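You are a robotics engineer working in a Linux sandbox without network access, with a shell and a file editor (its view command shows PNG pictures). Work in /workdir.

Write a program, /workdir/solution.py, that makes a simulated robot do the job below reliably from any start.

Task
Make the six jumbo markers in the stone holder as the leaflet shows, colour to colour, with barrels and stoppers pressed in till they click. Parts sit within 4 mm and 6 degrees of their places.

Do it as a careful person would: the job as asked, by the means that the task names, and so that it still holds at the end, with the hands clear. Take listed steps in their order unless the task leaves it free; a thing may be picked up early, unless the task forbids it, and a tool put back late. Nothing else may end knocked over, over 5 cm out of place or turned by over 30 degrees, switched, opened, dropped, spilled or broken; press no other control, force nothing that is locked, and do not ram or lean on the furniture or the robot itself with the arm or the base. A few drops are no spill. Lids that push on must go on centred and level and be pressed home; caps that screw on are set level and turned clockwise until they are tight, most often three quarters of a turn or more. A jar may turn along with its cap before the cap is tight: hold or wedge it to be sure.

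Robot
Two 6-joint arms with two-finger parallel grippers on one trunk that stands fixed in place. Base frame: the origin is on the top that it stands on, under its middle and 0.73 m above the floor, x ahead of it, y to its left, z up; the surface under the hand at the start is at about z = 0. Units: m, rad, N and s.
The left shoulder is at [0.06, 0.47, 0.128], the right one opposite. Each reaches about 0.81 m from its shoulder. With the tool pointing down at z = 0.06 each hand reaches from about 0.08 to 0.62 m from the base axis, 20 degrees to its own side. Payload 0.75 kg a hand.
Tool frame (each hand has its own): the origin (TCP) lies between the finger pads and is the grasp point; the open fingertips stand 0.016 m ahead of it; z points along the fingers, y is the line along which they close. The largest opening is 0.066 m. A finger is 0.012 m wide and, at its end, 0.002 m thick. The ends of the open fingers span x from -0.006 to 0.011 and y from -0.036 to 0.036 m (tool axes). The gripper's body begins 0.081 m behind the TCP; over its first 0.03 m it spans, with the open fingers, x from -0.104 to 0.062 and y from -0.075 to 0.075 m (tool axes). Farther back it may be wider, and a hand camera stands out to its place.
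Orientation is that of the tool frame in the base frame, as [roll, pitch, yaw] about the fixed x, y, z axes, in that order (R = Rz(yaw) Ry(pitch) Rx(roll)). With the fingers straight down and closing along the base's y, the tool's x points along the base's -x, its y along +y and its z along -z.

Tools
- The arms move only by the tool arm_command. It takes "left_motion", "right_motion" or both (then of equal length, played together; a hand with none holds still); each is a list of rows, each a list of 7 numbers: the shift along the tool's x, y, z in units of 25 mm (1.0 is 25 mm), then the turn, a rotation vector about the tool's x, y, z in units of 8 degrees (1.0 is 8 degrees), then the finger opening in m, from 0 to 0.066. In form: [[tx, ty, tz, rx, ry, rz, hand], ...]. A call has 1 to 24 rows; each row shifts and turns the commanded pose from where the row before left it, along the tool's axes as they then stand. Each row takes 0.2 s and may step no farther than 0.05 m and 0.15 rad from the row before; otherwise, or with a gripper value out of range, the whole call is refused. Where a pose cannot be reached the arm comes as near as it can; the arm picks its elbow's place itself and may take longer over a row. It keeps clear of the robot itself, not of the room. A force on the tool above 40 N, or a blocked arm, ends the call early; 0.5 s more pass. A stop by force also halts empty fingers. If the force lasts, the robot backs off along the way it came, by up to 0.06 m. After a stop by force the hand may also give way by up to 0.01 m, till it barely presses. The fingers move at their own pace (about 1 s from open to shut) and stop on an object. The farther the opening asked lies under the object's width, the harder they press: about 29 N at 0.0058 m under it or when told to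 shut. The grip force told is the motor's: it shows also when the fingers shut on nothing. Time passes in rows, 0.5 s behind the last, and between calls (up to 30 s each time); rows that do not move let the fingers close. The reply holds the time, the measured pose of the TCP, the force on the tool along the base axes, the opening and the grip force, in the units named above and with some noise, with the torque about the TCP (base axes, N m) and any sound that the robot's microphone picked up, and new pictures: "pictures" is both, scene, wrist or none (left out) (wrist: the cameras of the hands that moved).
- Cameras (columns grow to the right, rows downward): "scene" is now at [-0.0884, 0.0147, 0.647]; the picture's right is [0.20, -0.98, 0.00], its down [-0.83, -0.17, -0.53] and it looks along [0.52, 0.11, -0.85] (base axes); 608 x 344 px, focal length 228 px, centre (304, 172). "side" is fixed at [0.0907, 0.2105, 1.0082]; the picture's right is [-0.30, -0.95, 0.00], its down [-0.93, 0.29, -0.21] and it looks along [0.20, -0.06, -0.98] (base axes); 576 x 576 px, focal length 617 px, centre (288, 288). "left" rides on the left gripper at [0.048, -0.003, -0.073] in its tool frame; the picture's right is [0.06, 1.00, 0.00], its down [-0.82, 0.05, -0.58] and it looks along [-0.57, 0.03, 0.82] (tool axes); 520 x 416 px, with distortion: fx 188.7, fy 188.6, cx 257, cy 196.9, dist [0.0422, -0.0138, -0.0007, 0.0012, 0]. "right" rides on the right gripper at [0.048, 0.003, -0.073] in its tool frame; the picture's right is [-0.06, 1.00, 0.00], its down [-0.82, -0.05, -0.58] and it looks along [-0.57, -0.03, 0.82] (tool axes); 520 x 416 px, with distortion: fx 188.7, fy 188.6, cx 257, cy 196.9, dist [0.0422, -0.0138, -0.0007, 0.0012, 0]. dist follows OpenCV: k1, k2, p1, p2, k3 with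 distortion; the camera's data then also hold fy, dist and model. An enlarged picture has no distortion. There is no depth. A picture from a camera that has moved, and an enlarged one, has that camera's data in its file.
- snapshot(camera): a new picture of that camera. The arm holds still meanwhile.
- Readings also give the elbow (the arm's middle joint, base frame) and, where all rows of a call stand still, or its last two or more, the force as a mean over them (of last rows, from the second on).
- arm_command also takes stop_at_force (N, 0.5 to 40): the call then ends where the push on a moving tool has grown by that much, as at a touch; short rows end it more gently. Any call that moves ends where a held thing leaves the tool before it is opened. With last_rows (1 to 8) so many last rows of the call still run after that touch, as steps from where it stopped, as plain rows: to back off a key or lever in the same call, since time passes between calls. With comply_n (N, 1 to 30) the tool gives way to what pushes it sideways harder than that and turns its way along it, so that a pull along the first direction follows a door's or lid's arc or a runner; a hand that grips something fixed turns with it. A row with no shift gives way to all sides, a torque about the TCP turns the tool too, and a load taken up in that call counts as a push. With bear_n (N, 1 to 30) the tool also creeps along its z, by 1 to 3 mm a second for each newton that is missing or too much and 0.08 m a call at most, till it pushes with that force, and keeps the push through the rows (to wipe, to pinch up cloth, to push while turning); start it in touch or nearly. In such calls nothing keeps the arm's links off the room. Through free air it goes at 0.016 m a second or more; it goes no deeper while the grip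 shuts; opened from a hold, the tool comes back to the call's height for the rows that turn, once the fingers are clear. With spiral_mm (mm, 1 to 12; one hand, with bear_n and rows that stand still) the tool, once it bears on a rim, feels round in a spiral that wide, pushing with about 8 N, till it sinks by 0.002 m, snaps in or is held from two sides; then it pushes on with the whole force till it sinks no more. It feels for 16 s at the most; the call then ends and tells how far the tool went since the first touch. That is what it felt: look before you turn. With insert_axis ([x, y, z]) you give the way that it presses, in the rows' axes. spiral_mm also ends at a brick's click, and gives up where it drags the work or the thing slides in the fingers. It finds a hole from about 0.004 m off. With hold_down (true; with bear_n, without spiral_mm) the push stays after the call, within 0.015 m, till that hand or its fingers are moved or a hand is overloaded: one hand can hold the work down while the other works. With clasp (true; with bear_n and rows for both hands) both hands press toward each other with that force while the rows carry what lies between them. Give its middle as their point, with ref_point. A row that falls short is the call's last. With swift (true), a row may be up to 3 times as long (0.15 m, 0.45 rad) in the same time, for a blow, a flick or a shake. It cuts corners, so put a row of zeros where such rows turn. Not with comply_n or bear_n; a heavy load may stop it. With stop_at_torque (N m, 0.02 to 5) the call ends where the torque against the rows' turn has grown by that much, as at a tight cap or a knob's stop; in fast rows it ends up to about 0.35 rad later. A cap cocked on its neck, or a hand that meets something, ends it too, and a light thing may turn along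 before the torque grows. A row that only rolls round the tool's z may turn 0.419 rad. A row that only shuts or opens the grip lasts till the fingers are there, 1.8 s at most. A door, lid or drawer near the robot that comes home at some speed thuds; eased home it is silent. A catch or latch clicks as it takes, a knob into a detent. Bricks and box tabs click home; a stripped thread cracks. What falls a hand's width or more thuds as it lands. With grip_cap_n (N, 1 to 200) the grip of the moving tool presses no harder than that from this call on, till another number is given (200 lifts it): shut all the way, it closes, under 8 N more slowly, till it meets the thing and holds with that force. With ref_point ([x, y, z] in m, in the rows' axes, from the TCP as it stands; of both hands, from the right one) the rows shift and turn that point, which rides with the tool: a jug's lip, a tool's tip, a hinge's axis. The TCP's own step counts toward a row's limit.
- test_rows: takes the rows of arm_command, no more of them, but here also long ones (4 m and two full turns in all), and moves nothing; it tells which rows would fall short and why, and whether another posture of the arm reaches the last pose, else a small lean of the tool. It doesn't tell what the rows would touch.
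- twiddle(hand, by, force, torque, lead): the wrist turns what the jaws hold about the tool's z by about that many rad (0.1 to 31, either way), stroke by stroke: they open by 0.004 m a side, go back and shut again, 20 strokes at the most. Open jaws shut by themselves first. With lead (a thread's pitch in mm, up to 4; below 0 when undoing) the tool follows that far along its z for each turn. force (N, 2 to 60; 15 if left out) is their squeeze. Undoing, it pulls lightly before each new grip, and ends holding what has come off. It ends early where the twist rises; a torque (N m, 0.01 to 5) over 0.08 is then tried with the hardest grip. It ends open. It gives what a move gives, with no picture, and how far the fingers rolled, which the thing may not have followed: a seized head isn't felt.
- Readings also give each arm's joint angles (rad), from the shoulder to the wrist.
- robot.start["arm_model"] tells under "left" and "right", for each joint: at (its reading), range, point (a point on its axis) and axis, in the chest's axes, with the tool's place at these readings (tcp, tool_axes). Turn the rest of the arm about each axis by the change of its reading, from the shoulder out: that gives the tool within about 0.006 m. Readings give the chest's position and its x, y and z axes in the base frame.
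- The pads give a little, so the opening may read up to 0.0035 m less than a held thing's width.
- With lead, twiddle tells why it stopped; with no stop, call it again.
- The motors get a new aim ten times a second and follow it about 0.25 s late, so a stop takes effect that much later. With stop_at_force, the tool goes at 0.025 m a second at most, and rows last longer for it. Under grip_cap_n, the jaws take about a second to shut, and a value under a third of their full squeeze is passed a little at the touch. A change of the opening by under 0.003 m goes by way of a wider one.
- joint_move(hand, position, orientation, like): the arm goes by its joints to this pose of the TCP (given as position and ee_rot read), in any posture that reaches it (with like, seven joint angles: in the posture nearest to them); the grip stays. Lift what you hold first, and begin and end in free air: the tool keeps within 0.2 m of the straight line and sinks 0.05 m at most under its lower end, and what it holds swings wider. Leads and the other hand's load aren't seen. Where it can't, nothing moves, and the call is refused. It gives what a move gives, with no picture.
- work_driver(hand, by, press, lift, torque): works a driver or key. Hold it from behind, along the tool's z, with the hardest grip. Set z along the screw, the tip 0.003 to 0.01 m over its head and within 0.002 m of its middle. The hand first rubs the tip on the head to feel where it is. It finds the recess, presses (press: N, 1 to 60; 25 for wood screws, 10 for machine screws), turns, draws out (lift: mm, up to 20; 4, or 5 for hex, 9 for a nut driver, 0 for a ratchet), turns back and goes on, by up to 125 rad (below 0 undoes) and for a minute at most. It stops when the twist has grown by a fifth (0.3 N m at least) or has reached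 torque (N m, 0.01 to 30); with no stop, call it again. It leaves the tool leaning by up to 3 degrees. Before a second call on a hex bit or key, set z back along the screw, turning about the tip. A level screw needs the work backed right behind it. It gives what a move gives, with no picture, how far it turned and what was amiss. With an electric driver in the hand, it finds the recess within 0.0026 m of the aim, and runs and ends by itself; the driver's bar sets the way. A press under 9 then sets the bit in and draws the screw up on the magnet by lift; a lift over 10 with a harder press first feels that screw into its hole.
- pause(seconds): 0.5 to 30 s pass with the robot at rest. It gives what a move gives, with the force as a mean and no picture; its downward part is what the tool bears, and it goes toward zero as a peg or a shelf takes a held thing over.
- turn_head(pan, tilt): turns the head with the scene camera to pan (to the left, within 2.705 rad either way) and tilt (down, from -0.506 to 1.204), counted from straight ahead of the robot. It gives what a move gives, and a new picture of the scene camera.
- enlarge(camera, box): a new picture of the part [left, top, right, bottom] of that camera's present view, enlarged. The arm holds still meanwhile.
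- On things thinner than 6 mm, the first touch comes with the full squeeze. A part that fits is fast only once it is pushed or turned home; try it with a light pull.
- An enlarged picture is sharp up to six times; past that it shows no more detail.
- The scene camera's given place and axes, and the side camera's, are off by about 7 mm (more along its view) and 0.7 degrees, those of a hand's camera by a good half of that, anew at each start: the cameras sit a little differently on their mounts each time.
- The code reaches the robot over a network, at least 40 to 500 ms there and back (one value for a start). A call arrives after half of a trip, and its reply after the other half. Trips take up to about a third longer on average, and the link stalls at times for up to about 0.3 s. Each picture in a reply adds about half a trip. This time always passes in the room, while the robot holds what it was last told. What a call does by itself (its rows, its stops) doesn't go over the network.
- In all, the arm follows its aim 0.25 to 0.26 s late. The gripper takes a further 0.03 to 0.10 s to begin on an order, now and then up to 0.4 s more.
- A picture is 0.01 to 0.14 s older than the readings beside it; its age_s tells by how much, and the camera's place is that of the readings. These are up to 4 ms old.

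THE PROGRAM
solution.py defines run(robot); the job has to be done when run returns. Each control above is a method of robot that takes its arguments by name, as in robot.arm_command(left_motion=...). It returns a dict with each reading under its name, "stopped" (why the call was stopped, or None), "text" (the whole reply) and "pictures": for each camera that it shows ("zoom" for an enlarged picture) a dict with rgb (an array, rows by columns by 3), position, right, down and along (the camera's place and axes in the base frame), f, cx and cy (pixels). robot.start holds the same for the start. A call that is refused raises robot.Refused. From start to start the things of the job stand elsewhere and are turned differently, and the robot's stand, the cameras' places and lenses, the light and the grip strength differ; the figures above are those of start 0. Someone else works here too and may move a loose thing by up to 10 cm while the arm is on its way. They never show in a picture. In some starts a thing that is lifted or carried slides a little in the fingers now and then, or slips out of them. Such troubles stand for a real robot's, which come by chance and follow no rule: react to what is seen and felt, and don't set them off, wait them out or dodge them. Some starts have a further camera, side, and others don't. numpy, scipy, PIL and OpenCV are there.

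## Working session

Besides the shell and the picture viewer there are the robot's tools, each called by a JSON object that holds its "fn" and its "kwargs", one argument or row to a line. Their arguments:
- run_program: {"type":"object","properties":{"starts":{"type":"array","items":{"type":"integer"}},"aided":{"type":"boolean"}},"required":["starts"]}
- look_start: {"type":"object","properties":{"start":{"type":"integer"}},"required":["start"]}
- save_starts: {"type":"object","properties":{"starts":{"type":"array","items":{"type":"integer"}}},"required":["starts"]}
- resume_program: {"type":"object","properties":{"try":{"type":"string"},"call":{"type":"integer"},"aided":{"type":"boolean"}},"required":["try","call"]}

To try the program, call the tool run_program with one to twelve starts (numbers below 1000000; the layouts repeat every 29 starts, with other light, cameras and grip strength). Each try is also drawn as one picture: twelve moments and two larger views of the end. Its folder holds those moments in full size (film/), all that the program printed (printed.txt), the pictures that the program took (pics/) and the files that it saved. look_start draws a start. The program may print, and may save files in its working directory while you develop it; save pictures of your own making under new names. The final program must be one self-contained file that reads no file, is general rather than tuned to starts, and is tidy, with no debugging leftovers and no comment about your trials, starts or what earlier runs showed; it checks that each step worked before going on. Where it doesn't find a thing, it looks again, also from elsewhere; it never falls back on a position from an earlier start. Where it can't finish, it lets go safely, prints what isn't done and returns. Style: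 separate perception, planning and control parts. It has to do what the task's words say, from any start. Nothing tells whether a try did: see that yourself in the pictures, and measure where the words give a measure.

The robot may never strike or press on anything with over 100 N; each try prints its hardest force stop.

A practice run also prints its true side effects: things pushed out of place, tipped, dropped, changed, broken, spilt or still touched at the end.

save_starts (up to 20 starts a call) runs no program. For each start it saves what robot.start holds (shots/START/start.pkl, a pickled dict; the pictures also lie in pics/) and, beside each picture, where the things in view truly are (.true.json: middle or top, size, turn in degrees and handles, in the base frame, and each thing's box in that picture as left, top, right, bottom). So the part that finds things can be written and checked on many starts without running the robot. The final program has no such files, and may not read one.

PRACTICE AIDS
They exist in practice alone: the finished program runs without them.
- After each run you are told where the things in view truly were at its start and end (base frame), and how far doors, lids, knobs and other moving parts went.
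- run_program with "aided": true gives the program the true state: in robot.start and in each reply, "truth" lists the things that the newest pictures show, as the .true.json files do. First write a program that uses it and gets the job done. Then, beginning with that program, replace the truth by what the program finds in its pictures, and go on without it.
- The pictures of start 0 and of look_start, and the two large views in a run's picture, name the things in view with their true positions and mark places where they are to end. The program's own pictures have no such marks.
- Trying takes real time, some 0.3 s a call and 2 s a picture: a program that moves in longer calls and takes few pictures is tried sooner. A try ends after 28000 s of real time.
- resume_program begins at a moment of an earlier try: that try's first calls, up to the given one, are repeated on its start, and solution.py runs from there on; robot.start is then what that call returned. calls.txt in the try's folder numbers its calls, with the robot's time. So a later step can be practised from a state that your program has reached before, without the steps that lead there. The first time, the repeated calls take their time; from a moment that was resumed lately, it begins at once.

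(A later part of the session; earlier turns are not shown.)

View /workdir/runs/032_start3001/film.png

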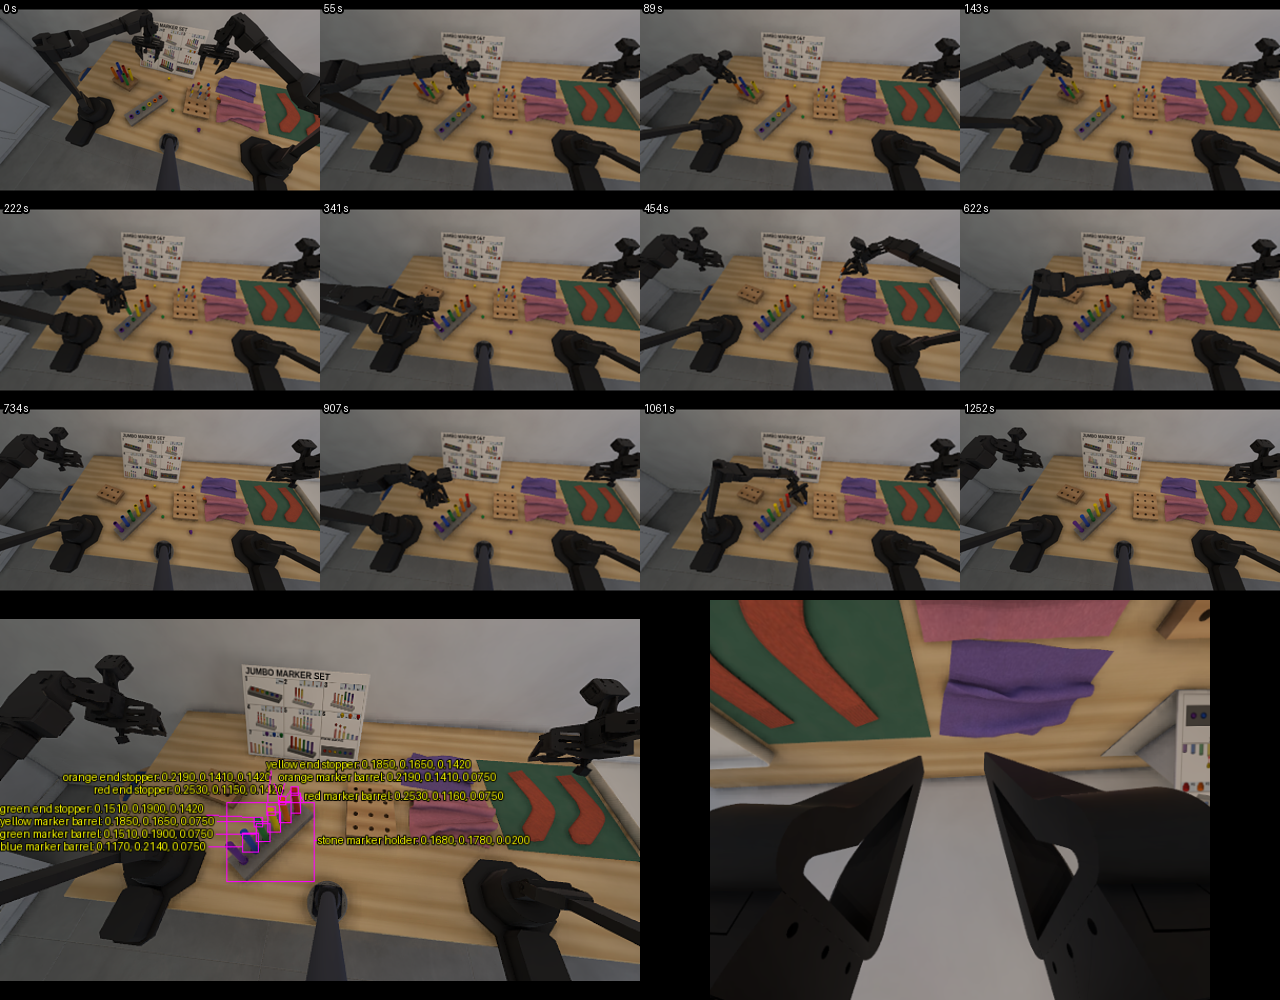

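```bash
cd /workdir && cat src/a_geom.py src/b_model.py
```

```text
"""Make six jumbo markers in the stone holder: all barrels, then the ink cores, then the stoppers.

Perception finds the things with the head's camera and measures them closely with the hands' cameras.
Planning chooses the arm, the grasp and the way. Control moves the arms and checks each step.
"""
import re
from contextlib import suppress
from dataclasses import dataclass

import cv2
import numpy as np
from scipy.optimize import linear_sum_assignment
from scipy.spatial.transform import Rotation

# ======================================================================================
# Geometry
# ======================================================================================

UP = np.array([0.0, 0.0, 1.0])
LEVEL = np.array([1.0, 1.0, 0.0])
norm = np.linalg.norm


def unit(v):
    return v / np.maximum(norm(v, axis=-1, keepdims=True), 1e-12)


def turn(rotvec):
    """The rotation matrix of a rotation vector, or of each of many."""
    return Rotation.from_rotvec(rotvec).as_matrix()


def rotvec_of(matrix):
    return Rotation.from_matrix(matrix).as_rotvec()


def angle_between(a, b):
    return np.arctan2(norm(np.cross(a, b)), a @ b)


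def turn_onto(a, b):
    """The smallest rotation that takes direction a to direction b."""
    return turn(unit(np.cross(a, b)) * angle_between(a, b))


def attitude(axis):
    """A rotation with this z axis and a level y axis."""
    heading, tilt = np.arctan2(axis[1], axis[0]), np.arctan2(norm(axis[:2]), axis[2])
    return Rotation.from_euler("ZY", [heading, tilt]).as_matrix()


def at_height(eye, point, height):
    """The point on the same line of sight at another height."""
    return eye + (point - eye) * (height - eye[2]) / (point[2] - eye[2])


def lattice(*spans_and_steps):
    """Grid points about the origin, with a (span, step) for each dimension."""
    axes = [np.arange(-round(span / step), round(span / step) + 1) * step for span, step in spans_and_steps]
    return np.stack(np.meshgrid(*axes, indexing="ij"), -1).reshape(-1, len(axes))


class Pose:
    """A rigid transform, or a stack of them: position p and rotation R."""

    def __init__(self, p=(0.0, 0.0, 0.0), R=None):
        self.p = np.array(p, float)
        self.R = np.eye(3) if R is None else np.array(R, float)

    def __matmul__(self, other):
        return Pose(self(other.p), self.R @ other.R)

    def __call__(self, points):
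        return np.einsum("...ij,...j->...i", self.R, points) + self.p

    def __getitem__(self, which):
        return Pose(self.p[which], self.R[which])

    def inverse(self):
        back = Pose(R=self.R.swapaxes(-1, -2))
        return Pose(-back(self.p), back.R)

    def shifted(self, shift):
        p = self.p + shift
        return Pose(p, np.broadcast_to(self.R, p.shape + (3,)))

    def turned(self, R, about):
        return Pose(about + R @ (self.p - about), R @ self.R)

    @property
    def axis(self):
        return self.R[..., 2]

    @property
    def yaw(self):
        return np.arctan2(self.R[1, 0], self.R[0, 0])


def on_table(x, y, yaw=0.0):
    return Pose((x, y, 0.0), turn(UP * yaw))


# ======================================================================================
# The things of the job
# ======================================================================================

COLOURS = ("red", "orange", "yellow", "green", "blue", "purple")
DARK, PALE = 6, 7  # kinds of outline beside the six paints: darker inside, greyer inside
OWN = -1           # stands for the paint of the part itself

MIDDLE = np.array([0.25, 0.0, 0.0])        # of the table between the arms
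TIP = 0.016                                # how far the fingertips stand ahead of the grip's origin
PINCH = np.array([0.0, 0.0, TIP - 0.004])  # where the pads meet a part's axis, in the grip's frame


class Trouble(Exception):
    """A step did not go as planned."""


@dataclass(frozen=True)
class Piece:
    """A convex solid of revolution: (radius, height) corners from the top down."""
    corners: tuple
    look: int = OWN
    ends: tuple = (True, True)  # whether its top and bottom rims show as outlines


@dataclass(frozen=True)
class Shape:
    """A part's form and how it is handled. Heights are counted from its top."""
    name: str
    length: float
    radius: float
    pieces: tuple
    bore: float = 0.0
    pinches: tuple = (0.0,)  # how far under its top the fingers may take it, the best first
    entry: float = 0.0       # how deep its tip is led into the part below
    clicks: bool = False

    @property
    def tip(self):
        return -self.length * UP


CAP = Shape("cap", 0.012, 0.0119, (Piece(((0.0119, 0.0), (0.0119, -0.012))),), bore=0.0069)
BARREL = Shape("barrel", 0.130, 0.0095, (
    Piece(((0.0095, 0.0), (0.0095, -0.100))),
    Piece(((0.0065, -0.100), (0.0065, -0.114), (0.004, -0.1215)), PALE, (False, False))),
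    bore=0.0069, pinches=(0.016, 0.055, 0.08), entry=0.030, clicks=True)
CORE = Shape("ink core", 0.085, 0.006, (
    Piece(((0.0047, 0.0), (0.0061, -0.0016), (0.0061, -0.022))),
    Piece(((0.0063, -0.022), (0.0063, -0.063)), PALE, (False, True)),
    Piece(((0.0061, -0.063), (0.0061, -0.0834), (0.0047, -0.085)))),
    pinches=(0.016, 0.034), entry=0.036)
STOPPER = Shape("stopper", 0.021, 0.0095, (
    Piece(((0.008, 0.0), (0.0095, -0.0015), (0.0095, -0.012))),
    Piece(((0.0064, -0.012), (0.0064, -0.0196), (0.0053, -0.021)), OWN, (False, True))),
    pinches=(0.004, 0.009), entry=0.009, clicks=True)

GOES_INTO = {BARREL: CAP, CORE: BARREL, STOPPER: BARREL}
FITTED_TOP = {CAP: 0.041, BARREL: 0.141, CORE: 0.130, STOPPER: 0.153}
RACKED_TOP = {BARREL: 0.136, CORE: 0.089}
FOOT = 0.015  # a part leans about a point so deep in its hole


@dataclass(eq=False)
class Block:
    """The holder or a rack: a box on the table with a grid of holes in its top."""
    name: str
    size: tuple
    holes: np.ndarray
    hole_radius: float
    rim: float   # the height at which its parts come out of their holes
    play: float  # how far they tend to lean
    pose: Pose = None

    def hole(self, index, height=None):
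        return self.pose(np.r_[self.holes[index], self.size[2] if height is None else height])

    def covers(self, points, margin=0.0):
        return (abs(self.pose.inverse()(points)[..., :2]) < np.array(self.size[:2]) / 2 + margin).all(-1)

    def leaning(self, points):
        """How points on its parts move when each of them leans, about x and then about y."""
        levers = points[:, None] - self.pose(np.c_[self.holes, np.full(len(self.holes), self.rim - FOOT)])
        levers *= ((norm(levers * LEVEL, axis=2) < 0.016) & (levers[..., 2] > FOOT + 0.0005))[..., None]
        return self.play * np.hstack([np.cross(axis, levers) for axis in np.eye(3)[:2]]).swapaxes(1, 2)


@dataclass(eq=False)
class Part:
    """A cap, barrel, core or stopper. Its pose is that of its top, with z up along it."""
    shape: Shape
    colour: int
    block: Block = None   # the block that it stands in; without one, local is in the world's frame
    hole: int = None
    local: Pose = None    # None while it is held, is inside its barrel or has not been found
    fitted: bool = False
    clicked: bool = False
    fallen: bool = False  # if so, it may have come to rest any way up
    last_seen: tuple = tuple(MIDDLE)
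    not_at: tuple = ()    # spots where it was thought to be and could not be had
    failed_takes: tuple = ()
    failed_puts: tuple = ()
    vain_searches: int = 0

    @property
    def name(self):
        return f"{COLOURS[self.colour]} {self.shape.name}"

    @property
    def pose(self):
        return self.block.pose @ self.local if self.block else self.local

    @property
    def upright(self):
        return abs(self.pose.axis[2]) > 0.9

    def put(self, pose, block=None, hole=None):
        self.block, self.hole = block, hole
        self.local = block.pose.inverse() @ pose if block else pose

    def lose(self, spot):
        self.put(None)
        self.fitted, self.last_seen = False, spot

    def fall(self, spot):
        self.lose(spot)
        self.fallen = True

    def doubt_place(self):
        middle = self.pose(self.shape.tip / 2)
        self.not_at += (middle,)
        self.lose(middle)

    def stand_in(self, block, hole, top):
        self.block, self.hole, self.local = block, hole, Pose(np.r_[block.holes[hole], top])


@dataclass
class Seat:
    """A place to set a part: its pose when the fingers let go, and how deep it is then in a hole."""
    pose: Pose
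    depth: float = 0.0
    block: Block = None
    hole: int = None
    host: Part = None     # the cap or barrel that it goes into


def grid(columns, rows, pitch):
    return np.array([((i - (columns - 1) / 2) * pitch, (j - (rows - 1) / 2) * pitch)
                     for j in range(rows) for i in range(columns)])


def middle_height(shape, axis):
    return shape.length / 2 if abs(axis[2]) > 0.5 else shape.radius


def resting(shape, spot, axis):
    """The pose of a part that stands or lies with its middle over this spot of a level surface."""
    return Pose(spot + middle_height(shape, axis) * UP + shape.length / 2 * axis, attitude(axis))


def level_directions(count):
    angles = np.arange(count) * 2 * np.pi / count
    return np.c_[np.cos(angles), np.sin(angles), np.zeros(count)]


class World:
    """What is known of where everything is, in the frame in which the head's camera sees it."""

    def __init__(self):
        self.holder = Block("holder", (0.27, 0.08, 0.029), grid(6, 1, 0.042), 0.0, FITTED_TOP[CAP], 0.015)
        self.racks = {CORE: Block("core rack", (0.150, 0.196, 0.026), grid(3, 4, 0.048), 0.0074, 0.026, 0.015),
                      BARREL: Block("barrel rack", (0.150, 0.100, 0.036), grid(3, 2, 0.048), 0.0074, 0.036, 0.006)}
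        self.parts = {(shape, colour): Part(shape, colour, fitted=shape is CAP)
                      for shape in (CAP, BARREL, CORE, STOPPER) for colour in range(6)}
        for colour in range(6):
            self.parts[CAP, colour].stand_in(self.holder, colour, FITTED_TOP[CAP])
        self.leaflet = None                 # the two ends of its foot
        self.bare_spots = np.zeros((0, 3))  # where the table shows with nothing on it

    def blocks(self):
        return [block for block in (self.holder, *self.racks.values()) if block.pose]

    def located(self):
        return [part for part in self.parts.values() if part.local and (not part.block or part.block.pose)]

    def block_beside(self, spot, within=0.06):
        return min((block for block in self.blocks() if block.covers(spot, within)),
                   key=lambda block: norm(spot - block.pose.p), default=None)

    def within_block(self, point):
        return any(block.covers(point) and point[2] < block.size[2] for block in self.blocks())

    def with_parts(self, block):
        return [block] + [part for part in self.located() if part.block is block]

    def free_holes(self, block):
        taken = {part.hole for part in self.located() if part.block is block}
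        return [i for i in range(len(block.holes)) if i not in taken]

    def resting_height(self, shape, pose):
        """The height nearest to its own at which a loose part's middle can rest: over the table or over a block."""
        middle = pose(shape.tip / 2)
        levels = [0.0] + [level for block in self.blocks() if block.covers(middle) for level in (block.size[2], block.rim)]
        return min((level + middle_height(shape, pose.axis) for level in levels), key=lambda height: abs(height - middle[2]))

    def behind_leaflet(self, points):
        if self.leaflet is None:
            return np.zeros(points.shape[:-1], bool)
        left, right = self.leaflet
        along = (points - right) @ (left - right) / norm(left - right) ** 2
        return (abs(along - 0.5) < 0.53) & ((points - right) @ unit(np.cross(left - right, UP)) > 0.02)

    def host(self, part):
        return self.parts[GOES_INTO[part.shape], part.colour]

    def is_due(self, part):
        """Whether a part has yet to be fitted and all before it in its marker has been."""
        before = self.parts[CORE, part.colour] if part.shape is STOPPER else self.host(part)
        return before.fitted and not part.fitted

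    def final_seat(self, part):
        host, shape = self.host(part), part.shape
        return Seat(host.pose.shifted((shape.length - shape.entry) * host.pose.axis),
                    shape.entry, self.holder, part.colour, host)

    def rack_seats(self, part):
        rack = self.racks.get(part.shape)
        if not rack or not rack.pose:
            return []
        top = RACKED_TOP[part.shape] + 0.003
        return [Seat(Pose(rack.hole(i, top)), rack.size[2] + part.shape.length - top, rack, i)
                for i in self.free_holes(rack)]
```

```bash
cd /workdir && cat src/c_vision.py
```

```text
# ======================================================================================
# Perception: fitting outlines to pictures
# ======================================================================================

# Colours as shares of red, green and blue. Shade and sheen move a paint along the line to the table's wood.
WOOD = np.array([0.43, 0.34, 0.23], np.float32)
PAINTS = np.array([(0.76, 0.14, 0.10), (0.66, 0.29, 0.05), (0.53, 0.44, 0.03),
                   (0.19, 0.59, 0.22), (0.14, 0.26, 0.60), (0.37, 0.16, 0.47)], np.float32)
HUES = unit(PAINTS - WOOD)
NARROW = np.array([2.0, 2.0, 2.0, 0.7, 1.5, 1.0], np.float32)     # how much a step aside of that line counts
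FAINTEST = np.array([0.13, 0.13, 0.11, 0.10, 0.22, 0.11], np.float32)  # the least tint of a painted pixel
EDGE_NOISE = 0.5  # pixels
EDGE_VOTES = 80   # neighbouring edge points err alike, so an outline counts as so many of them at most


def soft(x, width):
    return np.clip(x / width + 0.5, 0.0, 1.0)


def shares(rgb):
    return (rgb + 0.01 * WOOD) / (rgb.sum(-1, keepdims=True) + 0.01)


def tint(rgb, paint):
    """How far a colour lies from the wood's toward a paint's."""
    away = shares(rgb) - WOOD
    along = (away * HUES[paint]).sum(-1)
    return np.maximum(along - NARROW[paint] * np.sqrt(np.maximum((away ** 2).sum(-1) - along ** 2, 0.0)), -0.03)


def white_balanced(rgb):
    """The picture with the table's wood brought to its usual colour."""
    colours = shares(rgb[::6, ::6].reshape(-1, 3))
    wooden = colours[(norm(colours - WOOD, axis=1) < 0.085) & (rgb[::6, ::6].max(-1).ravel() > 0.25)]
    return rgb * np.clip(WOOD / np.median(np.vstack([wooden, WOOD]), axis=0), 0.88, 1.12)


class View:
    """An undistorted picture, its camera as stated, and where it shows each paint and where it is dark."""

    def __init__(self, picture):
        self.rgb = white_balanced(picture["rgb"].astype(np.float32) / 255)
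        self.height, self.width = self.rgb.shape[:2]
        self.f = picture["f"]
        self.centre = np.array([picture["cx"], picture["cy"]]) - 0.5
        axes = np.column_stack([picture["right"], picture["down"], picture["along"]])
        self.stated = Pose(picture["position"], Rotation.from_matrix(axes).as_matrix())
        self.smooth = cv2.GaussianBlur(self.rgb, (0, 0), 0.7)
        _, self.saturation, self.value = cv2.split(cv2.cvtColor(self.smooth, cv2.COLOR_RGB2HSV))
        layers = [soft(tint(self.smooth, paint) - FAINTEST[paint], 0.06) * soft(self.value - 0.055, 0.03)
                  for paint in range(6)]
        layers.append(soft(0.55 - self.value / np.median(self.value), 0.2))
        self.paints = np.array([cv2.blur(layer.astype(np.float32), (3, 3)) for layer in layers])
        self.masked = np.zeros(self.rgb.shape[:2], np.uint8)  # pixels that the fingers cover

    def pixels(self, camera, points):
        local = (points - camera.p) @ camera.R
        return local[..., :2] / np.maximum(local[..., 2:], 1e-3) * self.f + self.centre

    def inside(self, pixels, margin=3):
        return ((pixels > margin) & (pixels < np.array([self.width, self.height]) - 1 - margin)).all(-1)

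    def lookup(self, image, pixels, layer=None):
        column = np.clip(np.rint(pixels[..., 0]), 0, self.width - 1).astype(int)
        row = np.clip(np.rint(pixels[..., 1]), 0, self.height - 1).astype(int)
        return image[row, column] if layer is None else image[layer, row, column]

    def shows(self, camera, points):
        pixels = self.pixels(camera, points)
        ahead = (points - camera.p) @ camera.axis > 0.02
        return ahead & self.inside(pixels) & (self.lookup(self.masked, pixels) == 0)


class Outline:
    """Points on expected edges, with their tangents, outward directions and kinds."""

    def __init__(self, strokes=()):
        strokes = [s for s in strokes if len(s[0])]
        self.points, self.tangents, self.outward = (
            np.vstack([s[i] for s in strokes]) if strokes else np.zeros((0, 3)) for i in range(3))
        self.kinds = np.repeat([s[3] for s in strokes], [len(s[0]) for s in strokes]).astype(int)

    def __len__(self):
        return len(self.points)

    def __getitem__(self, which):
        chosen = Outline()
        for name, values in vars(self).items():
            setattr(chosen, name, values[which])
        return chosen

    def moved(self, pose):
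        moved = self[:]
        moved.points, moved.tangents, moved.outward = pose(self.points), self.tangents @ pose.R.T, self.outward @ pose.R.T
        return moved


def arc(centre, e1, e2, radius, start, end, count):
    angles = (start + (np.arange(count) + 0.5) / max(count, 1) * (end - start))[:, None]
    radial = np.cos(angles) * e1 + np.sin(angles) * e2
    return centre + radius * radial, np.cos(angles) * e2 - np.sin(angles) * e1, radial


def segment(a, b, outward, count):
    steps = ((np.arange(count) + 0.5) / max(count, 1))[:, None]
    return a + steps * (b - a), np.tile(unit(b - a), (count, 1)), np.tile(outward, (count, 1))


def part_strokes(part, pose, eye, f):
    """The silhouette of a part seen from eye, and the rim of its bore."""
    axis, toward = pose.axis, eye - pose.p
    eye_height = toward @ axis
    eye_radius = max(norm(toward - eye_height * axis), 1e-6)
    e1 = unit(toward - eye_height * axis)
    e2 = np.cross(axis, e1)
    density = min(f / norm(toward) / 3.0, 900.0)
    strokes = []
    pieces = part.shape.pieces
    close_stopper = part.shape is STOPPER and norm(toward) < 0.35
    if close_stopper and axis[2] > 0.9 and eye_height > 0:
        # From close by, a standing stopper's plug is lost in its shade, and from steeply above, its side in sheen.
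        pieces = [Piece(pieces[0].corners[:2 if eye_radius < 0.55 * eye_height else None])]
    for piece in pieces:
        kind = part.colour if piece.look == OWN else piece.look
        corners = piece.corners
        limits = [np.pi if eye_height > corners[0][1] else 0.0]  # each face shows up to this angle
        for (r0, z0), (r1, z1) in zip(corners, corners[1:]):
            slope = (r1 - r0) / (z0 - z1)
            limit = np.arccos(np.clip((r0 - slope * (eye_height - z0)) / eye_radius, -1, 1))
            limits.append(limit)
            if 0.2 < limit < np.pi - 0.2:
                seen = (z0 - z1) * eye_radius / norm(toward - axis * (z0 + z1) / 2)
                for side in (1, -1):
                    radial = np.cos(limit) * e1 + side * np.sin(limit) * e2
                    strokes.append((*segment(pose.p + r0 * radial + z0 * axis, pose.p + r1 * radial + z1 * axis,
                                             radial, int(min(seen * density, 45))), kind))
        limits.append(np.pi if eye_height < corners[-1][1] else 0.0)
        for i, (radius, height) in enumerate(corners):
            if (i == 0 and not piece.ends[0]) or (i == len(corners) - 1 and not piece.ends[1]):
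                continue
            if i == 0 and close_stopper and 0 < eye_height < 0.3 * eye_radius:
                # Seen so flat, its top is lost in sheen, and the paint ends at the near edge.
                points, tangents, radial = arc(pose.p, e1, e2, radius, -1.0, 1.0, int(2 * radius * density))
                strokes.append((points, tangents, -radial, kind))
                continue
            count = int(round(abs(limits[i] - limits[i + 1]) * max(radius * density, 3.0)))
            for side in (1, -1):
                strokes.append((*arc(pose.p + height * axis, e1, side * e2, radius,
                                     limits[i], limits[i + 1], count), kind))
    if part.shape.bore and eye_height > 0.25 * eye_radius:
        count = max(12, int(2 * np.pi * part.shape.bore * density))
        strokes.append((*arc(pose.p, e1, e2, part.shape.bore, 0, 2 * np.pi, count), DARK))
    if part.shape is STOPPER and axis[2] < -0.9 and eye_height < -eye_radius:
        # On its head, the end of its plug is lighter than what lies round it.
        points, tangents, radial = arc(pose(part.shape.tip), e1, e2, pieces[-1].corners[-1][0], 0, 2 * np.pi, 16)
        strokes.append((points, tangents, -radial, DARK))
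    return strokes


def block_strokes(block, free_holes, eye):
    """The far edges of the grey holder, or a wooden rack's empty holes and the top edges of its shaded sides."""
    pose, wooden = block.pose, block.hole_radius > 0
    strokes = [(*arc(block.hole(i), pose.R[:, 0], pose.R[:, 1], block.hole_radius, 0, 2 * np.pi, 16), DARK)
               for i in free_holes if wooden]
    corners = pose(np.array([(-1, -1, 2), (1, -1, 2), (1, 1, 2), (-1, 1, 2)]) * block.size / 2)
    for a, b in zip(corners, np.roll(corners, -1, 0)):
        outward = unit(np.cross(b - a, UP))
        if wooden and (eye - a) @ outward > 0.35 * (eye - a)[2]:
            strokes.append((*segment(a, b, -outward, int(norm(b - a) / 0.006)), DARK))
        elif not wooden and (eye - a) @ outward < 0:
            strokes.append((*segment(a, b, outward, int(norm(b - a) / 0.005)), PALE))
    return strokes


def finger_strokes(opening):
    """The edges of both fingertips in the grip's frame."""
    strokes = []
    for side in (-1, 1):
        near, far, back, outer, outer_back = (
            np.array([x, side * (opening / 2 + y), TIP + z]) for x, y, z in (
                (0.0048, 0.0, 0.0), (-0.0048, 0.0, 0.0), (-0.0130, 0.0022, -0.02),
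                (0.0048, 0.0015, 0.0), (0.0085, 0.0108, -0.02)))
        inward = np.array([0.0, -side, 0.0])
        strokes += [(*segment(near, far, inward, 12), DARK), (*segment(far, back, inward, 20), DARK),
                    (*segment(outer, outer_back, UP - inward, 24), DARK)]
    return strokes


def mask_fingers(view, mount, opening):
    """Mark the pixels that the fingers cover; mount is the camera's pose in the grip's frame."""
    for side in (-1, 1):
        corners = np.array([(x, side * (opening / 2 + y), TIP + z) for x, y, z in (
            (0.006, -0.001, 0.001), (-0.006, -0.001, 0.001), (0.006, 0.003, 0.001), (-0.03, 0.003, -0.06),
            (0.017, 0.032, -0.055), (0.017, 0.09, -0.055), (-0.03, 0.09, -0.06))])
        cv2.fillConvexPoly(view.masked, cv2.convexHull(view.pixels(mount, corners).astype(np.int32)), 1)


def hidden(points, eye, solids, blocks=(), swell=0.0):
    """Which points lie behind or within the blocks or the (shape, pose) solids, swollen by so much."""
    covered = np.zeros(len(points), bool)
    for shape, pose in solids:
        start = (eye - pose.p) @ pose.R
        rays = (points - eye) @ pose.R
        for piece in shape.pieces:
            radius = max(r for r, _ in piece.corners) - 0.0004 + swell
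            top, bottom = piece.corners[0][1] - 0.0015 + swell, piece.corners[-1][1] + 0.001 - swell
            a = np.maximum((rays[:, :2] ** 2).sum(1), 1e-12)
            b = rays[:, :2] @ start[:2]
            root = np.sqrt(np.maximum(b * b - a * (start[:2] @ start[:2] - radius ** 2), 0.0))
            levels = (np.array([[top], [bottom]]) - start[2]) / (rays[:, 2] + 1e-12)
            enter = np.maximum((-b - root) / a, levels.min(0))
            leave = np.minimum((-b + root) / a, levels.max(0))
            covered |= (enter < leave) & (enter < 1.0) & (leave > 0.0)
    for block in blocks:
        half = np.array(block.size) / 2
        start = (eye - block.pose.p) @ block.pose.R - UP * half[2]
        rays = (points - eye) @ block.pose.R + 1e-12
        faces = np.array([(half - 0.0005 - start) / rays, (0.0005 - half - start) / rays])
        enter, leave = faces.min(0).max(1), faces.max(0).min(1)
        covered |= (enter < leave) & (enter < 1.0) & (leave > 0.0)
    return covered


def sample(image, pixels):
    pixels = pixels.astype(np.float32)
    return cv2.remap(image, pixels[..., 0], pixels[..., 1], cv2.INTER_LINEAR, borderMode=cv2.BORDER_REPLICATE)


def find_edges(view, camera, outline, reach):
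    """Search across each outline point for its edge: the pixel found, the normal and whether it was found."""
    expected = view.pixels(camera, outline.points)
    along = view.pixels(camera, outline.points + 1e-4 * outline.tangents) - expected
    normals = np.c_[-along[:, 1], along[:, 0]] / (norm(along, axis=1, keepdims=True) + 1e-12)
    outward = view.pixels(camera, outline.points + 1e-4 * outline.outward) - expected
    normals *= np.where((normals * outward).sum(1, keepdims=True) < 0, -1.0, 1.0)
    offsets = np.arange(-reach - 5, reach + 5.01, 0.5)
    rungs = expected[:, None] + offsets[None, :, None] * normals[:, None]
    colours, smooth = sample(view.rgb, rungs), sample(view.smooth, rungs)
    _, saturation, value = cv2.split(cv2.cvtColor(smooth, cv2.COLOR_RGB2HSV))
    kinds = outline.kinds[:, None]
    painted = tint(smooth, np.minimum(kinds, 5)) * soft(value - 0.045, 0.03)
    likeness = np.select([kinds == DARK, kinds == PALE], [-np.log(value + 0.05) / 0.35, -saturation / 0.35], painted / 0.08)

    middle = np.arange(10, len(offsets) - 10)
    before, after = colours[:, middle - 2], colours[:, middle + 2]
    contrast = norm(after - before, axis=2) / (norm(after + before, axis=2) / 2 + 0.08)
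    fitting = np.maximum(likeness[:, middle - 5], likeness[:, middle - 10]) - likeness[:, middle + 5]
    score = np.minimum(fitting, 1) * (fitting > 0.4) * contrast * np.exp(-0.5 * (offsets[middle] / reach) ** 2)
    best = middle[score.argmax(1)]

    rows, window = np.arange(len(best))[:, None], best[:, None] + np.arange(-4, 5)
    profile = colours[rows, window]
    slopes = np.einsum("ijk,ik->ij", np.diff(profile, axis=1), profile[:, -1] - profile[:, 0])
    slopes = np.maximum(slopes - 0.15 * slopes.max(1, keepdims=True), 0)
    shift = offsets[best] + slopes @ (np.arange(-4, 4) + 0.5) * 0.5 / (slopes.sum(1) + 1e-9)
    found = expected + shift[:, None] * normals
    return found, normals, (score.max(1) > 0.04) & view.inside(found)


@dataclass
class Fit:
    """A camera pose that lays an outline on a picture's edges."""
    camera: Pose
    outline: Outline
    matched: np.ndarray      # per outline point: its edge was found where the pose puts it

    def count(self):
        return int(self.matched.sum())

    def share(self):
        return self.count() / max(len(self.outline), 1)

    def merit(self):
        """The share, made less where it rests on few points."""
        return self.count() / (len(self.outline) + 6)

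    def worth(self):
        """The points that match, less most of those that do not."""
        return self.count() - 0.7 * (len(self.outline) - self.count())


def rigid(points):
    return np.zeros((len(points), 3, 0))


def fit_camera(view, camera, outline_from, slack, reaches, pivot=None, prior=None, play=rigid):
    """Move the camera until outline_from(camera) lies on the picture's edges, sought within each reach in turn.

    slack is how far (m, then rad about the pivot) the result is expected to lie from the prior pose.
    play(points) gives further ways in which the points may have moved, each by as much as is to be expected.
    """
    prior = prior or camera
    pivot = camera.p if pivot is None else pivot
    played = np.zeros(play(np.zeros((1, 3))).shape[2])
    stiffness = np.r_[1.0 / np.repeat(slack, 6 // len(slack)) ** 2, np.ones(len(played))]
    for reach in reaches:
        outline = outline_from(camera)
        if len(outline) < 8:
            return Fit(camera, outline, np.zeros(len(outline), bool))
        ways = play(outline.points)
        outline.points = outline.points + ways @ played
        found, normals, valid = find_edges(view, camera, outline, reach)
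        for _ in range(4):
            misses = ((found - view.pixels(camera, outline.points)) * normals).sum(1)
            local = (outline.points - camera.p) @ camera.R
            gradient = np.c_[normals, -(normals * local[:, :2]).sum(1) / local[:, 2]] * view.f / local[:, 2:]
            gradient = gradient @ camera.R.T
            jacobian = np.c_[-gradient, np.cross(gradient, outline.points - pivot), np.einsum("ij,ijk->ik", gradient, ways)]
            weights = valid / (1 + (misses / (0.3 * reach)) ** 2) * min(1.0, EDGE_VOTES / len(outline)) / EDGE_NOISE ** 2
            back = prior @ camera.inverse()
            pull = np.r_[back(pivot) - pivot, rotvec_of(back.R), -played]
            normal = jacobian.T @ (jacobian * weights[:, None]) + np.diag(stiffness)
            step = np.linalg.solve(normal, jacobian.T @ (weights * misses) + stiffness * pull)
            camera = camera.turned(turn(step[3:6]), pivot).shifted(step[:3])
            outline.points, played = outline.points + ways @ step[6:], played + step[6:]
    return Fit(camera, outline, valid & (np.abs(misses) < 1.0))


def best_shift(view, camera, outline, shifts, depth=0.003):
    """Of these shifts of an outline, the one that leaves most paint inside and least outside; and its score."""
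    painted = outline.kinds < DARK
    outline = outline[painted if painted.any() else outline.kinds == DARK]
    outline = outline[::max(1, len(outline) // 100)]
    if not len(outline):
        return np.zeros(3), 0.0
    score = -0.2 * norm(shifts, axis=1)
    for sign in (1, -1):
        pixels = view.pixels(camera, (outline.points - sign * depth * outline.outward)[None] + shifts[:, None])
        score += sign * (view.lookup(view.paints, pixels, outline.kinds[None]) * view.inside(pixels)).mean(1)
    return shifts[score.argmax()], score.max()


def solids_of(parts):
    return [(part.shape, part.pose) for part in parts]


def against_own_paint(eye, outline, parts, swell=0.0):
    """Which points of an outline have one of these parts, in their own colour, right behind them."""
    beyond = eye + 3 * (outline.points + 0.001 * outline.outward - eye)
    lost = np.zeros(len(outline), bool)
    for colour in set(outline.kinds):
        painted = outline.kinds == colour
        lost[painted] = hidden(beyond[painted], eye, solids_of(part for part in parts if part.colour == colour), swell=swell)
    return lost


def visible(view, camera, world, outline, but=None, also_hiding=()):
    """Which points of an outline the picture shows: not hidden, and not set against their own paint."""
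    parts = [part for part in world.located() if part is not but]
    return (view.shows(camera, outline.points) & ~against_own_paint(camera.p, outline, parts)
            & ~hidden(outline.points, camera.p, solids_of(parts) + list(also_hiding), world.blocks()))


def world_outline(view, camera, world, things, also_hiding=()):
    """The visible outline of these parts and blocks."""
    strokes = []
    for thing in things:
        if isinstance(thing, Block):
            strokes += block_strokes(thing, world.free_holes(thing), camera.p)
        elif view.inside(view.pixels(camera, thing.pose.p), -250):
            strokes += part_strokes(thing, thing.pose, camera.p, view.f)
    outline = Outline(strokes)
    outline = outline[view.shows(camera, outline.points)]
    return outline[visible(view, camera, world, outline, None, also_hiding)]


def part_outline(view, camera, part, pose):
    """A part's outline as far as it lies in the picture and the part itself does not hide it."""
    outline = Outline(part_strokes(part, pose, camera.p, view.f))
    lost = hidden(outline.points, camera.p, [(part.shape, pose)])
    if part.shape is STOPPER and (camera.p - pose.p) @ pose.axis < part.shape.tip[2]:
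        lost |= against_own_paint(camera.p, outline, [Part(STOPPER, part.colour, local=pose)])
    return outline[view.inside(view.pixels(camera, outline.points)) & ~lost]


def fit_mount(view, stated, opening):
    """The camera's pose in the grip's frame, from the fingertips in its picture."""
    outline = Outline(finger_strokes(opening))
    shifts = lattice((0.016, 0.001), (0.012, 0.001), (0.018, 0.002))
    light = np.log(view.value + 0.03)
    few = outline[::3]
    outside, inside = (view.lookup(light, view.pixels(stated, (few.points + d * few.outward)[None] - shifts[:, None]))
                       for d in (0.001, -0.001))
    start = stated.shifted(shifts[np.argmax(np.clip(outside - inside, -1, 0.7).sum(1))])
    return fit_camera(view, start, lambda camera: outline[view.shows(camera, outline.points)],
                      (0.02, 0.002), (6, 4, 3, 2))


def fit_part(view, camera, part, pose, slack, pivot, shown):
    """Fit one part's pose, starting from pose, to those of its outline's points that shown(outline) lets through."""
    def outline_from(moved):
        outline = part_outline(view, moved, part, pose)
        return outline[shown(outline.moved(camera @ moved.inverse()))]

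    reaches = np.clip(np.rint(np.array([0.003, 0.002, 0.001, 0.0, 0.0]) * view.f / norm(pose.p - camera.p)), 2, 10)
    fit = fit_camera(view, camera, outline_from, slack, reaches, pivot)
    moved = camera @ fit.camera.inverse() @ pose
    return Pose(moved.p, attitude(moved.axis)), fit
```

```bash
cd /workdir && cat src/g_hand.py src/h_job.py
```

```text
# ======================================================================================
# Control: taking and setting parts by sight and feel
# ======================================================================================

NEAR = 0.008          # the gap at the last look
DRAW = 0.033          # the straight rise that frees a part from its hole
HARDEST_PRESS = 22.0  # N
FEELERS = (0.0, -0.0016, 0.0016)  # a picture tells distance least well, so a hole is felt for along the line of sight
# How far a hand may be from where it is thought to be: at first, after a move across the table, and after a look.
UNSURE, FORETOLD, SEEN = 0.04, 0.016, 0.006


class Replan(Exception):
    """A close look or a touch shows that the plan for this move has to be made anew."""


class Hand:
    """An arm with its camera and the part that it holds."""

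    def __init__(self, arm, eye, planner):
        self.arm, self.eye, self.planner, self.world = arm, eye, planner, planner.world
        self.side = arm.side
        self.held = self.in_hand = None
        self.by_ends = False   # whether the part is held by its two ends, and can only be laid down
        self.tries = 0         # at setting the held part down
        self.parked = self.calibrated = False
        self.oriented = False  # whether the last block that it looked for was in its place
        self.doubt = UNSURE

    # ---------------------------------------------------------------- moving about

    def hull(self):
        hull = gripper_hull(max(self.arm.opening, self.arm.asked_opening))
        return np.vstack([hull, part_hull(self.held.shape, self.in_hand)]) if self.held else hull

    def go(self, grip):
        self.parked = False
        if norm(grip.p - self.arm.grip.p) > 0.12:
            self.doubt = max(self.doubt, FORETOLD)
        self.arm.follow(self.planner.route(self.side, self.arm.grip, grip, self.hull()))

    def go_near(self, grip):
        self.arm.linkage.expect(grip)
        self.doubt = FORETOLD if self.oriented else UNSURE
        self.go(self.planner.vantage(self.side, grip, self.hull()))

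    def park(self, ahead=0.335):
        """Wait at the arm's own side, out of the way of the other arm and of the head's view."""
        if not self.parked:
            if not self.holding() and self.arm.asked_opening == 0.0:
                self.arm.set_opening(self.arm.opening + 0.012)
            self.go_near(Pose((ahead, self.arm.linkage.shoulder[1], 0.25), attitude([np.sin(0.5), 0.0, -np.cos(0.5)])))
            self.parked = True

    def holding(self):
        """Whether the fingers still have the held part between them."""
        if self.held and self.arm.opening < 2 * self.held.shape.radius - 0.006:
            self.held.fall(self.arm.grip.p)
            self.held = None
        return self.held is not None

    def check_hold(self):
        part = self.held
        if not self.holding():
            raise Trouble(f"the {part.name} has left the {self.side} hand")

    # ---------------------------------------------------------------- looking

    def calibrate(self):
        """Find the camera's place by the fingertips, against another background if they do not show well."""
        for ahead in (0.335, 0.27, 0.4):
            if self.calibrated or self.held:
                return
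            self.parked &= ahead == 0.335
            self.park(ahead)
            self.arm.set_opening(FULLY_OPEN)
            self.calibrated = self.eye.calibrate(self.arm.grip, self.arm.opening)

    def look(self, block, settled=False, but=None, insist=True):
        """Take a picture, measure the held part in it, and set the arm's readings right by a block if that shows."""
        look = self.eye.look(self.world, self.arm.grip, self.arm.opening)
        dump_look(self, look, block, self.doubt, settled)  # DEV
        if self.held:
            self.check_hold()
            in_hand = look.measure_held(self.held, self.in_hand, settled)
            if in_hand is None:
                raise Replan
            self.in_hand = in_hand
        if block and look.locate(block, self.doubt, but):
            self.arm.linkage.correct(self.arm.tool, look.grip, look.located)
            self.oriented, self.doubt = True, SEEN
            note("  offset", self.side, self.arm.linkage.offset * 1000, np.degrees(rotvec_of(self.arm.linkage.grip_in_tool.R)))  # DEV
        elif block and look.should_show(block):
            self.oriented = False
            if insist:
                raise Trouble(f"the {block.name} is not where it was")
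        return look

    def look_from(self, spot, distance):
        """A look down at a spot with open fingers."""
        self.arm.asked_opening = FULLY_OPEN
        self.go_near(self.planner.pointing_at(self.side, spot, distance))
        return self.look(self.world.block_beside(spot), insist=False)

    def refind(self, part, first=False):
        """Bring a part's pose up to date with a look; a loose one is sought farther if need be."""
        look = self.look(part.block or self.world.block_beside(part.pose.p))
        if part.block:
            pose = look.measure(part, self.doubt)
        else:
            pose = (not first and look.measure(part, self.doubt, least_share=0.8)) or look.search(part, part.pose.p)
        if not pose:
            part.doubt_place()
            raise Trouble(f"the {part.name} is not where it was")
        if part.shape is STOPPER and not part.block:
            pose = look.rested(part.shape, pose)
        error = (part.pose(part.shape.tip / 2) - pose(part.shape.tip / 2)) * LEVEL
        if not look.located and norm(error) < self.doubt:  # the part is then the best landmark for what stands beside it
            self.arm.linkage.offset += error
            self.doubt, pose = SEEN, pose.shifted(error)
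        part.put(pose, part.block, part.hole)

    # ---------------------------------------------------------------- taking

    def take(self, part, grip):
        """Take a part by this grip pose and draw it out of its hole."""
        arm, shape, planned = self.arm, part.shape, part.pose
        lift = clearing_lift(shape, planned, grip.inverse() @ planned)

        def goal(gap=-lift):
            pose = part.pose
            if angle_between(pose.axis, planned.axis) > 0.25 or norm(pose.p - planned.p) > 0.025:
                raise Replan
            swing = np.eye(3) if part.upright else turn_onto(planned.axis, pose.axis)
            return grip.turned(swing, planned.p).shifted(pose.p - planned.p + (lift + gap) * UP)

        if not (self.oriented or part.block):
            self.look_from(self.world.block_beside(planned.p, np.inf).pose.p, 0.2)
        arm.asked_opening = working_opening(shape)
        self.go_near(goal(HOVER))
        self.refind(part, first=True)
        self.go(goal(HOVER - 0.006))
        self.refind(part)
        if not part.block:
            (grip, room), planned = self.planner.eased(self.side, part, goal()), part.pose
            if room < least_room(part) - 0.001:
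                raise Replan
        arm.lower(goal(NEAR - 0.006), PINCH, 0.003)
        self.refind(part)
        if norm((goal()(PINCH) - arm.grip(PINCH)) * LEVEL) > 0.009:
            raise Replan
        arm.lower(goal(), PINCH, 0.0025, short=0.004)
        arm.set_opening(0.0)
        if abs(arm.opening - 2 * shape.radius + 0.0015) > 0.003:
            arm.set_opening(working_opening(shape))
            raise Trouble(f"the fingers did not close on the {part.name}")
        found = arm.grip.inverse() @ part.pose
        self.held, self.in_hand = part, Pose(found.p * (1, 0, 1), attitude(unit(found.axis * (1, 0, 1))))
        self.by_ends, self.tries = abs(found.axis[1]) > 0.7, 0
        note("  took", part.name, found.p * 1000, np.degrees(slant_of(found)), found.axis)  # DEV
        by_block = self.world.block_beside(part.pose.p, 0.03)
        part.put(None)
        if by_block:
            arm.draw_up(DRAW)

    # ---------------------------------------------------------------- setting

    def put(self, grip, seat):
        """Set the held part into a seat, with the hand turned about as in this grip pose."""
        arm, part = self.arm, self.held
        arm.sounds, part.clicked = [], False

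        def goal(gap):
            pose = self.world.final_seat(part).pose if seat.host else seat.pose
            swing = turn_onto(grip.R @ self.in_hand.axis, pose.axis)
            if norm(rotvec_of(swing)) > 0.2:
                raise Replan
            R = swing @ grip.R
            return Pose(pose.p - R @ self.in_hand.p + (seat.depth + gap) * (pose.axis if seat.depth else UP), R)

        def sight(settled=False):
            look = self.look(seat.block, settled)
            if look.located and seat.host and seat.host.shape is BARREL:
                seat.host.put(look.measure(seat.host, 0.003) or seat.host.pose, seat.block, seat.hole)

        self.go_near(goal(HOVER).shifted(-0.05 * grip.axis * LEVEL))  # from farther back, more of the block shows
        self.look(seat.block)
        for feeler in FEELERS:
            self.go(goal(HOVER))
            sight()
            if not seat.depth:
                arm.lower(goal(0.012), PINCH, 0.004)
                arm.touch_down(0.03, 0.002, 2.5)
                return self.settle_in(seat)
            if self.doubt > SEEN:
                raise Replan
            aside = feeler * unit(np.cross(grip.R[:, 1], UP))
            arm.lower(goal(NEAR).shifted(aside), self.in_hand(part.shape.tip), 0.002)
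            sight(settled=True)
            arm.lower(goal(0.0015).shifted(aside), self.in_hand(part.shape.tip), 0.0008 if part.shape is STOPPER else 0.0015)
            start = goal(0.0).shifted(aside) @ self.in_hand
            if self.click_in(start, seat) if part.shape.clicks and seat.host else self.insert(start, seat):
                return self.settle_in(seat)
            note("REPLAN put feeler", feeler)  # DEV
            arm.draw_up(DRAW)

    def insert(self, start, seat, to_click=False):
        """Lead the held part down from the mouth of its hole, where it has the start pose; whether it arrives.

        The soft joints give way under the push, which each step makes up for.
        """
        arm, shape = self.arm, self.held.shape
        pinch, lead, facing = -pinch_of(self.in_hand) * UP, arm.lead(), arm.grip.R

        def sunk():
            return (start.p - arm.grip(self.in_hand.p)) @ start.axis

        for _ in range(40):
            self.check_hold()
            pose, depth = arm.grip @ self.in_hand, sunk()
            note("  depth", round(depth * 1000, 1), "push", round(arm.push, 1), "tip", (pose(shape.tip) - start(shape.tip)) * 1000, "top", (pose.p - start.p) * 1000)  # DEV
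            allowed = HARDEST_PRESS if to_click and depth > 0.5 * seat.depth else TOUCH
            if arm.clicked or arm.push > allowed or depth > seat.depth + (0.008 if to_click else -0.003):
                break
            steered = shape.tip + (pinch - shape.tip) * np.clip(depth / 0.015, 0.0, 1.0)
            sideways = (start(steered - depth * UP) - pose(steered)) * LEVEL
            step, pressing = 0.003 if shape is STOPPER or depth < 0.002 else 0.005, arm.push > 2.5
            lead = lead if pressing else arm.lead()
            arm.nudge((0.9 if pressing else 0.5) * sideways - step * start.axis,
                      0.8 * pressing * rotvec_of(facing @ arm.grip.R.T), PINCH)
        arm.relax(lead)  # a part that sits on the rim may still slip in here
        return arm.clicked or max(depth, sunk()) > seat.depth - 0.004

    def click_in(self, start, seat):
        """Like insert, but press on for a click, and again if there is none or it comes undone as the hand relaxes."""
        for _ in range(3):
            if not self.insert(start, seat, to_click=True):
                return False
            if self.arm.clicked:
                break
        return True

    def release(self, lift):
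        """Open the fingers and rise."""
        shape, self.held = self.held.shape, None
        self.arm.set_opening(working_opening(shape))
        self.arm.shift(lift * UP)

    def settle_in(self, seat):
        """Let go of the held part in its seat, rise and see that it is there."""
        part, shape, host = self.held, self.held.shape, seat.host
        self.check_hold()
        if host and shape is CORE:
            part.lose(seat.pose.p)  # it drops out of sight
        elif host:
            part.put(host.pose.shifted((FITTED_TOP[shape] - FITTED_TOP[host.shape]) * host.pose.axis), seat.block, seat.hole)
        elif seat.block:
            part.stand_in(seat.block, seat.hole, RACKED_TOP[shape])
        else:
            part.put(seat.pose)
        self.release(clearing_lift(shape, seat.pose, self.in_hand) + 0.03)
        if not host:
            return
        look = self.look(seat.block, but=part)
        topmost = host if shape is CORE else part
        pose = look.measure(topmost, SEEN)
        if not pose or (shape is CORE and not look.shows_bore(host)):
            part.lose(seat.pose.p)
            raise Trouble(f"the {part.name} does not show in its place")
        topmost.put(pose, seat.block, seat.hole)
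        part.fitted = not shape.clicks
        note("  SEATED", part.name, topmost.local.p * 1000, topmost.local.axis)  # DEV

    def lay_down(self):
        """Set the held part on the table by feel alone."""
        part = self.held
        spot = min(self.planner.free_spots(part), key=lambda spot: norm(spot - self.arm.linkage.shoulder),
                   default=self.arm.grip.p * LEVEL)
        self.go_near(self.planner.pointing_at(self.side, spot + (part.shape.length + 0.02) * UP, 0.0))
        self.arm.touch_down(self.arm.grip.p[2] + 0.01, 0.005, 3.0)
        part.fall(spot)
        self.release(0.06)


# ======================================================================================
# Control: the whole job
# ======================================================================================

STEPS_PER_PART = 24
SEARCHES_PER_PART = 2


class Job:
    """Makes the markers part by part, and looks at the whole table anew after anything untoward."""

    def __init__(self, robot):
        self.robot, self.world = robot, World()
        arms = [Arm(robot, side) for side in ("left", "right")]
        self.planner = Planner(self.world, {arm.side: arm.linkage for arm in arms})
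        self.hands = {arm.side: Hand(arm, Eye(robot, arm.side), self.planner) for arm in arms}
        self.surveyed = False  # whether the last survey can still be trusted

    def use(self, side):
        for hand in self.hands.values():
            if hand.side != side:
                hand.park()
        return self.hands[side]

    # ---------------------------------------------------------------- finding out

    def survey(self):
        for hand in sorted(self.hands.values(), key=lambda hand: hand.parked):
            hand.park()
            hand.calibrate()
        held = [hand.held for hand in self.hands.values() if hand.holding()]
        missed = [self.world.holder, *self.world.racks.values()]
        for view in overviews(self.robot):
            dump_survey(self, view)  # DEV
            missed = Survey(self.world, view, view.stated).update(missed, held)
            if not missed:
                break
        if self.world.holder in missed:
            raise Trouble("the holder is not in sight")
        self.surveyed = True

    def look_at(self, spot, distance):
        return self.use(self.planner.nearer_side(spot)).look_from(spot, distance)

    def seek(self, part):
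        """Look with the hands' cameras for a part that the head does not see: in its marker, its rack and all over."""
        host, rack_seats = self.world.host(part), self.world.rack_seats(part)
        note("SEEK", part.name, part.last_seen)  # DEV
        look = self.look_at(host.pose.p, part.shape.length / 2 + 0.03)
        if not look.shows_bore(host):
            part.put(*look.search_seats(part, [self.world.final_seat(part)]))
        elif part.shape is CORE:
            part.fitted = look.shows_core(host)
        if rack_seats and not (part.fitted or part.local):
            look = self.look_at(np.mean([seat.pose.p for seat in rack_seats], axis=0), 0.1)
            part.put(*look.search_seats(part, rack_seats))
        for tried, spot in enumerate(self.planner.search_spots(part)):
            if part.fitted or part.local:
                break
            part.put(self.look_at(spot, 0.18).search(part, None if tried else spot))
        if not (part.fitted or part.local):
            part.vain_searches += 1
            raise Trouble(f"the {part.name} is nowhere in sight")

    def heed_sounds(self, part):
        """A barrel or stopper in its seat is only fitted if the last thing heard of it was its click."""
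        for hand in self.hands.values():
            if hand.arm.sounds:
                part.clicked, hand.arm.sounds = hand.arm.clicked, []
        if part.shape.clicks and part.block is self.world.holder:
            part.fitted = part.clicked
            note("CLICKS", part.name, part.fitted)  # DEV

    # ---------------------------------------------------------------- moving parts

    def move(self, part):
        """Take a part and bring it into its marker, or to where the next move can."""
        move = self.planner.plan(part)
        if not move:
            print(f"there is no way to take the {part.name} where it seems to be; looking again")
            note("NOWAY", part.name, part.pose.p, part.pose.axis)  # DEV
            self.surveyed = not part.block  # a loose part is then sought from close by
            part.doubt_place()
            return
        note("TAKE", part.name, move.side, round(move.cost, 1), part.pose.p, part.pose.axis)  # DEV
        hand = self.use(move.side)
        try:
            hand.take(part, move.grip)
        except Trouble:
            part.failed_takes += (move,)
            raise
        self.carry(hand, move.seat)

    def carry(self, hand, seat):
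        """Bring the held part into a seat, or if that keeps failing, set it down somewhere."""
        part = hand.held
        while hand.held and hand.tries < 7 and not hand.by_ends:
            hand.tries += 1
            move = self.planner.plan_held(hand.side, part, hand.in_hand, [seat]) if seat and hand.tries <= 4 else None
            if not move:
                for seats in self.planner.interim_seats(part):
                    move = move or self.planner.plan_held(hand.side, part, hand.in_hand, seats)
            if not move:
                break
            note("PUT", part.name, hand.side, round(move.cost, 1), "final" if move.seat.host else move.seat.pose.p)  # DEV
            try:
                with suppress(Replan):
                    hand.put(move.grip, move.seat)
            finally:
                if hand.held and hand.arm.clicked:  # it is fast in its place, and must not be pulled at
                    hand.settle_in(move.seat)
                elif hand.held:
                    note("REPLAN put")  # DEV
                    part.failed_puts += (move,)
        if hand.holding():
            hand.lay_down()
            self.surveyed = False

    def clear_hands(self):
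        """Set down what is still held, and take both hands away from the work."""
        for hand in sorted(self.hands.values(), key=lambda hand: hand.parked):
            for attempt in range(3):
                with suppress(Exception):
                    if hand.holding() and attempt == 0:
                        self.carry(hand, None)
                    if hand.holding():
                        hand.lay_down()
                    hand.park()

    # ---------------------------------------------------------------- the steps in their order

    def advance(self, part):
        """Do the next thing that brings a part nearer to its place."""
        if not self.surveyed:
            self.survey()
        hand = next((hand for hand in self.hands.values() if hand.holding()), None)
        if hand:
            self.carry(hand, self.world.final_seat(part) if hand.held is part else None)
        elif part.local:
            self.move(part)
        else:
            self.seek(part)

    def fit(self, part):
        part.vain_searches = 0
        for _ in range(STEPS_PER_PART):
            try:
                with suppress(Replan):
                    self.advance(part)
            except Exception as mishap:  # whatever it was, the way on is to look again
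                note("TROUBLE", mishap, "" if isinstance(mishap, Trouble) else traceback.format_exc())  # DEV
                print(f"{mishap}; looking again")
                dev_limit()  # DEV
                self.surveyed = False
            self.heed_sounds(part)
            if part.fitted or part.vain_searches == SEARCHES_PER_PART:
                return

    def work(self):
        for shape in (BARREL, CORE, STOPPER):
            self.surveyed = False
            for colour in 2 * list(range(len(COLOURS))):  # a part that has failed gets a second turn
                part = self.world.parts[shape, colour]
                if self.world.is_due(part):
                    self.fit(part)

    def report(self):
        missing = [part.name for part in self.world.parts.values() if not part.fitted]
        print("Not fitted: " + ", ".join(missing) if missing else "All six markers are made.")


def run(robot):
    robot = watched(robot)  # DEV
    job = Job(robot)
    try:
        job.work()
    finally:
        job.clear_hands()
        saveall()  # DEV
        job.report()
```

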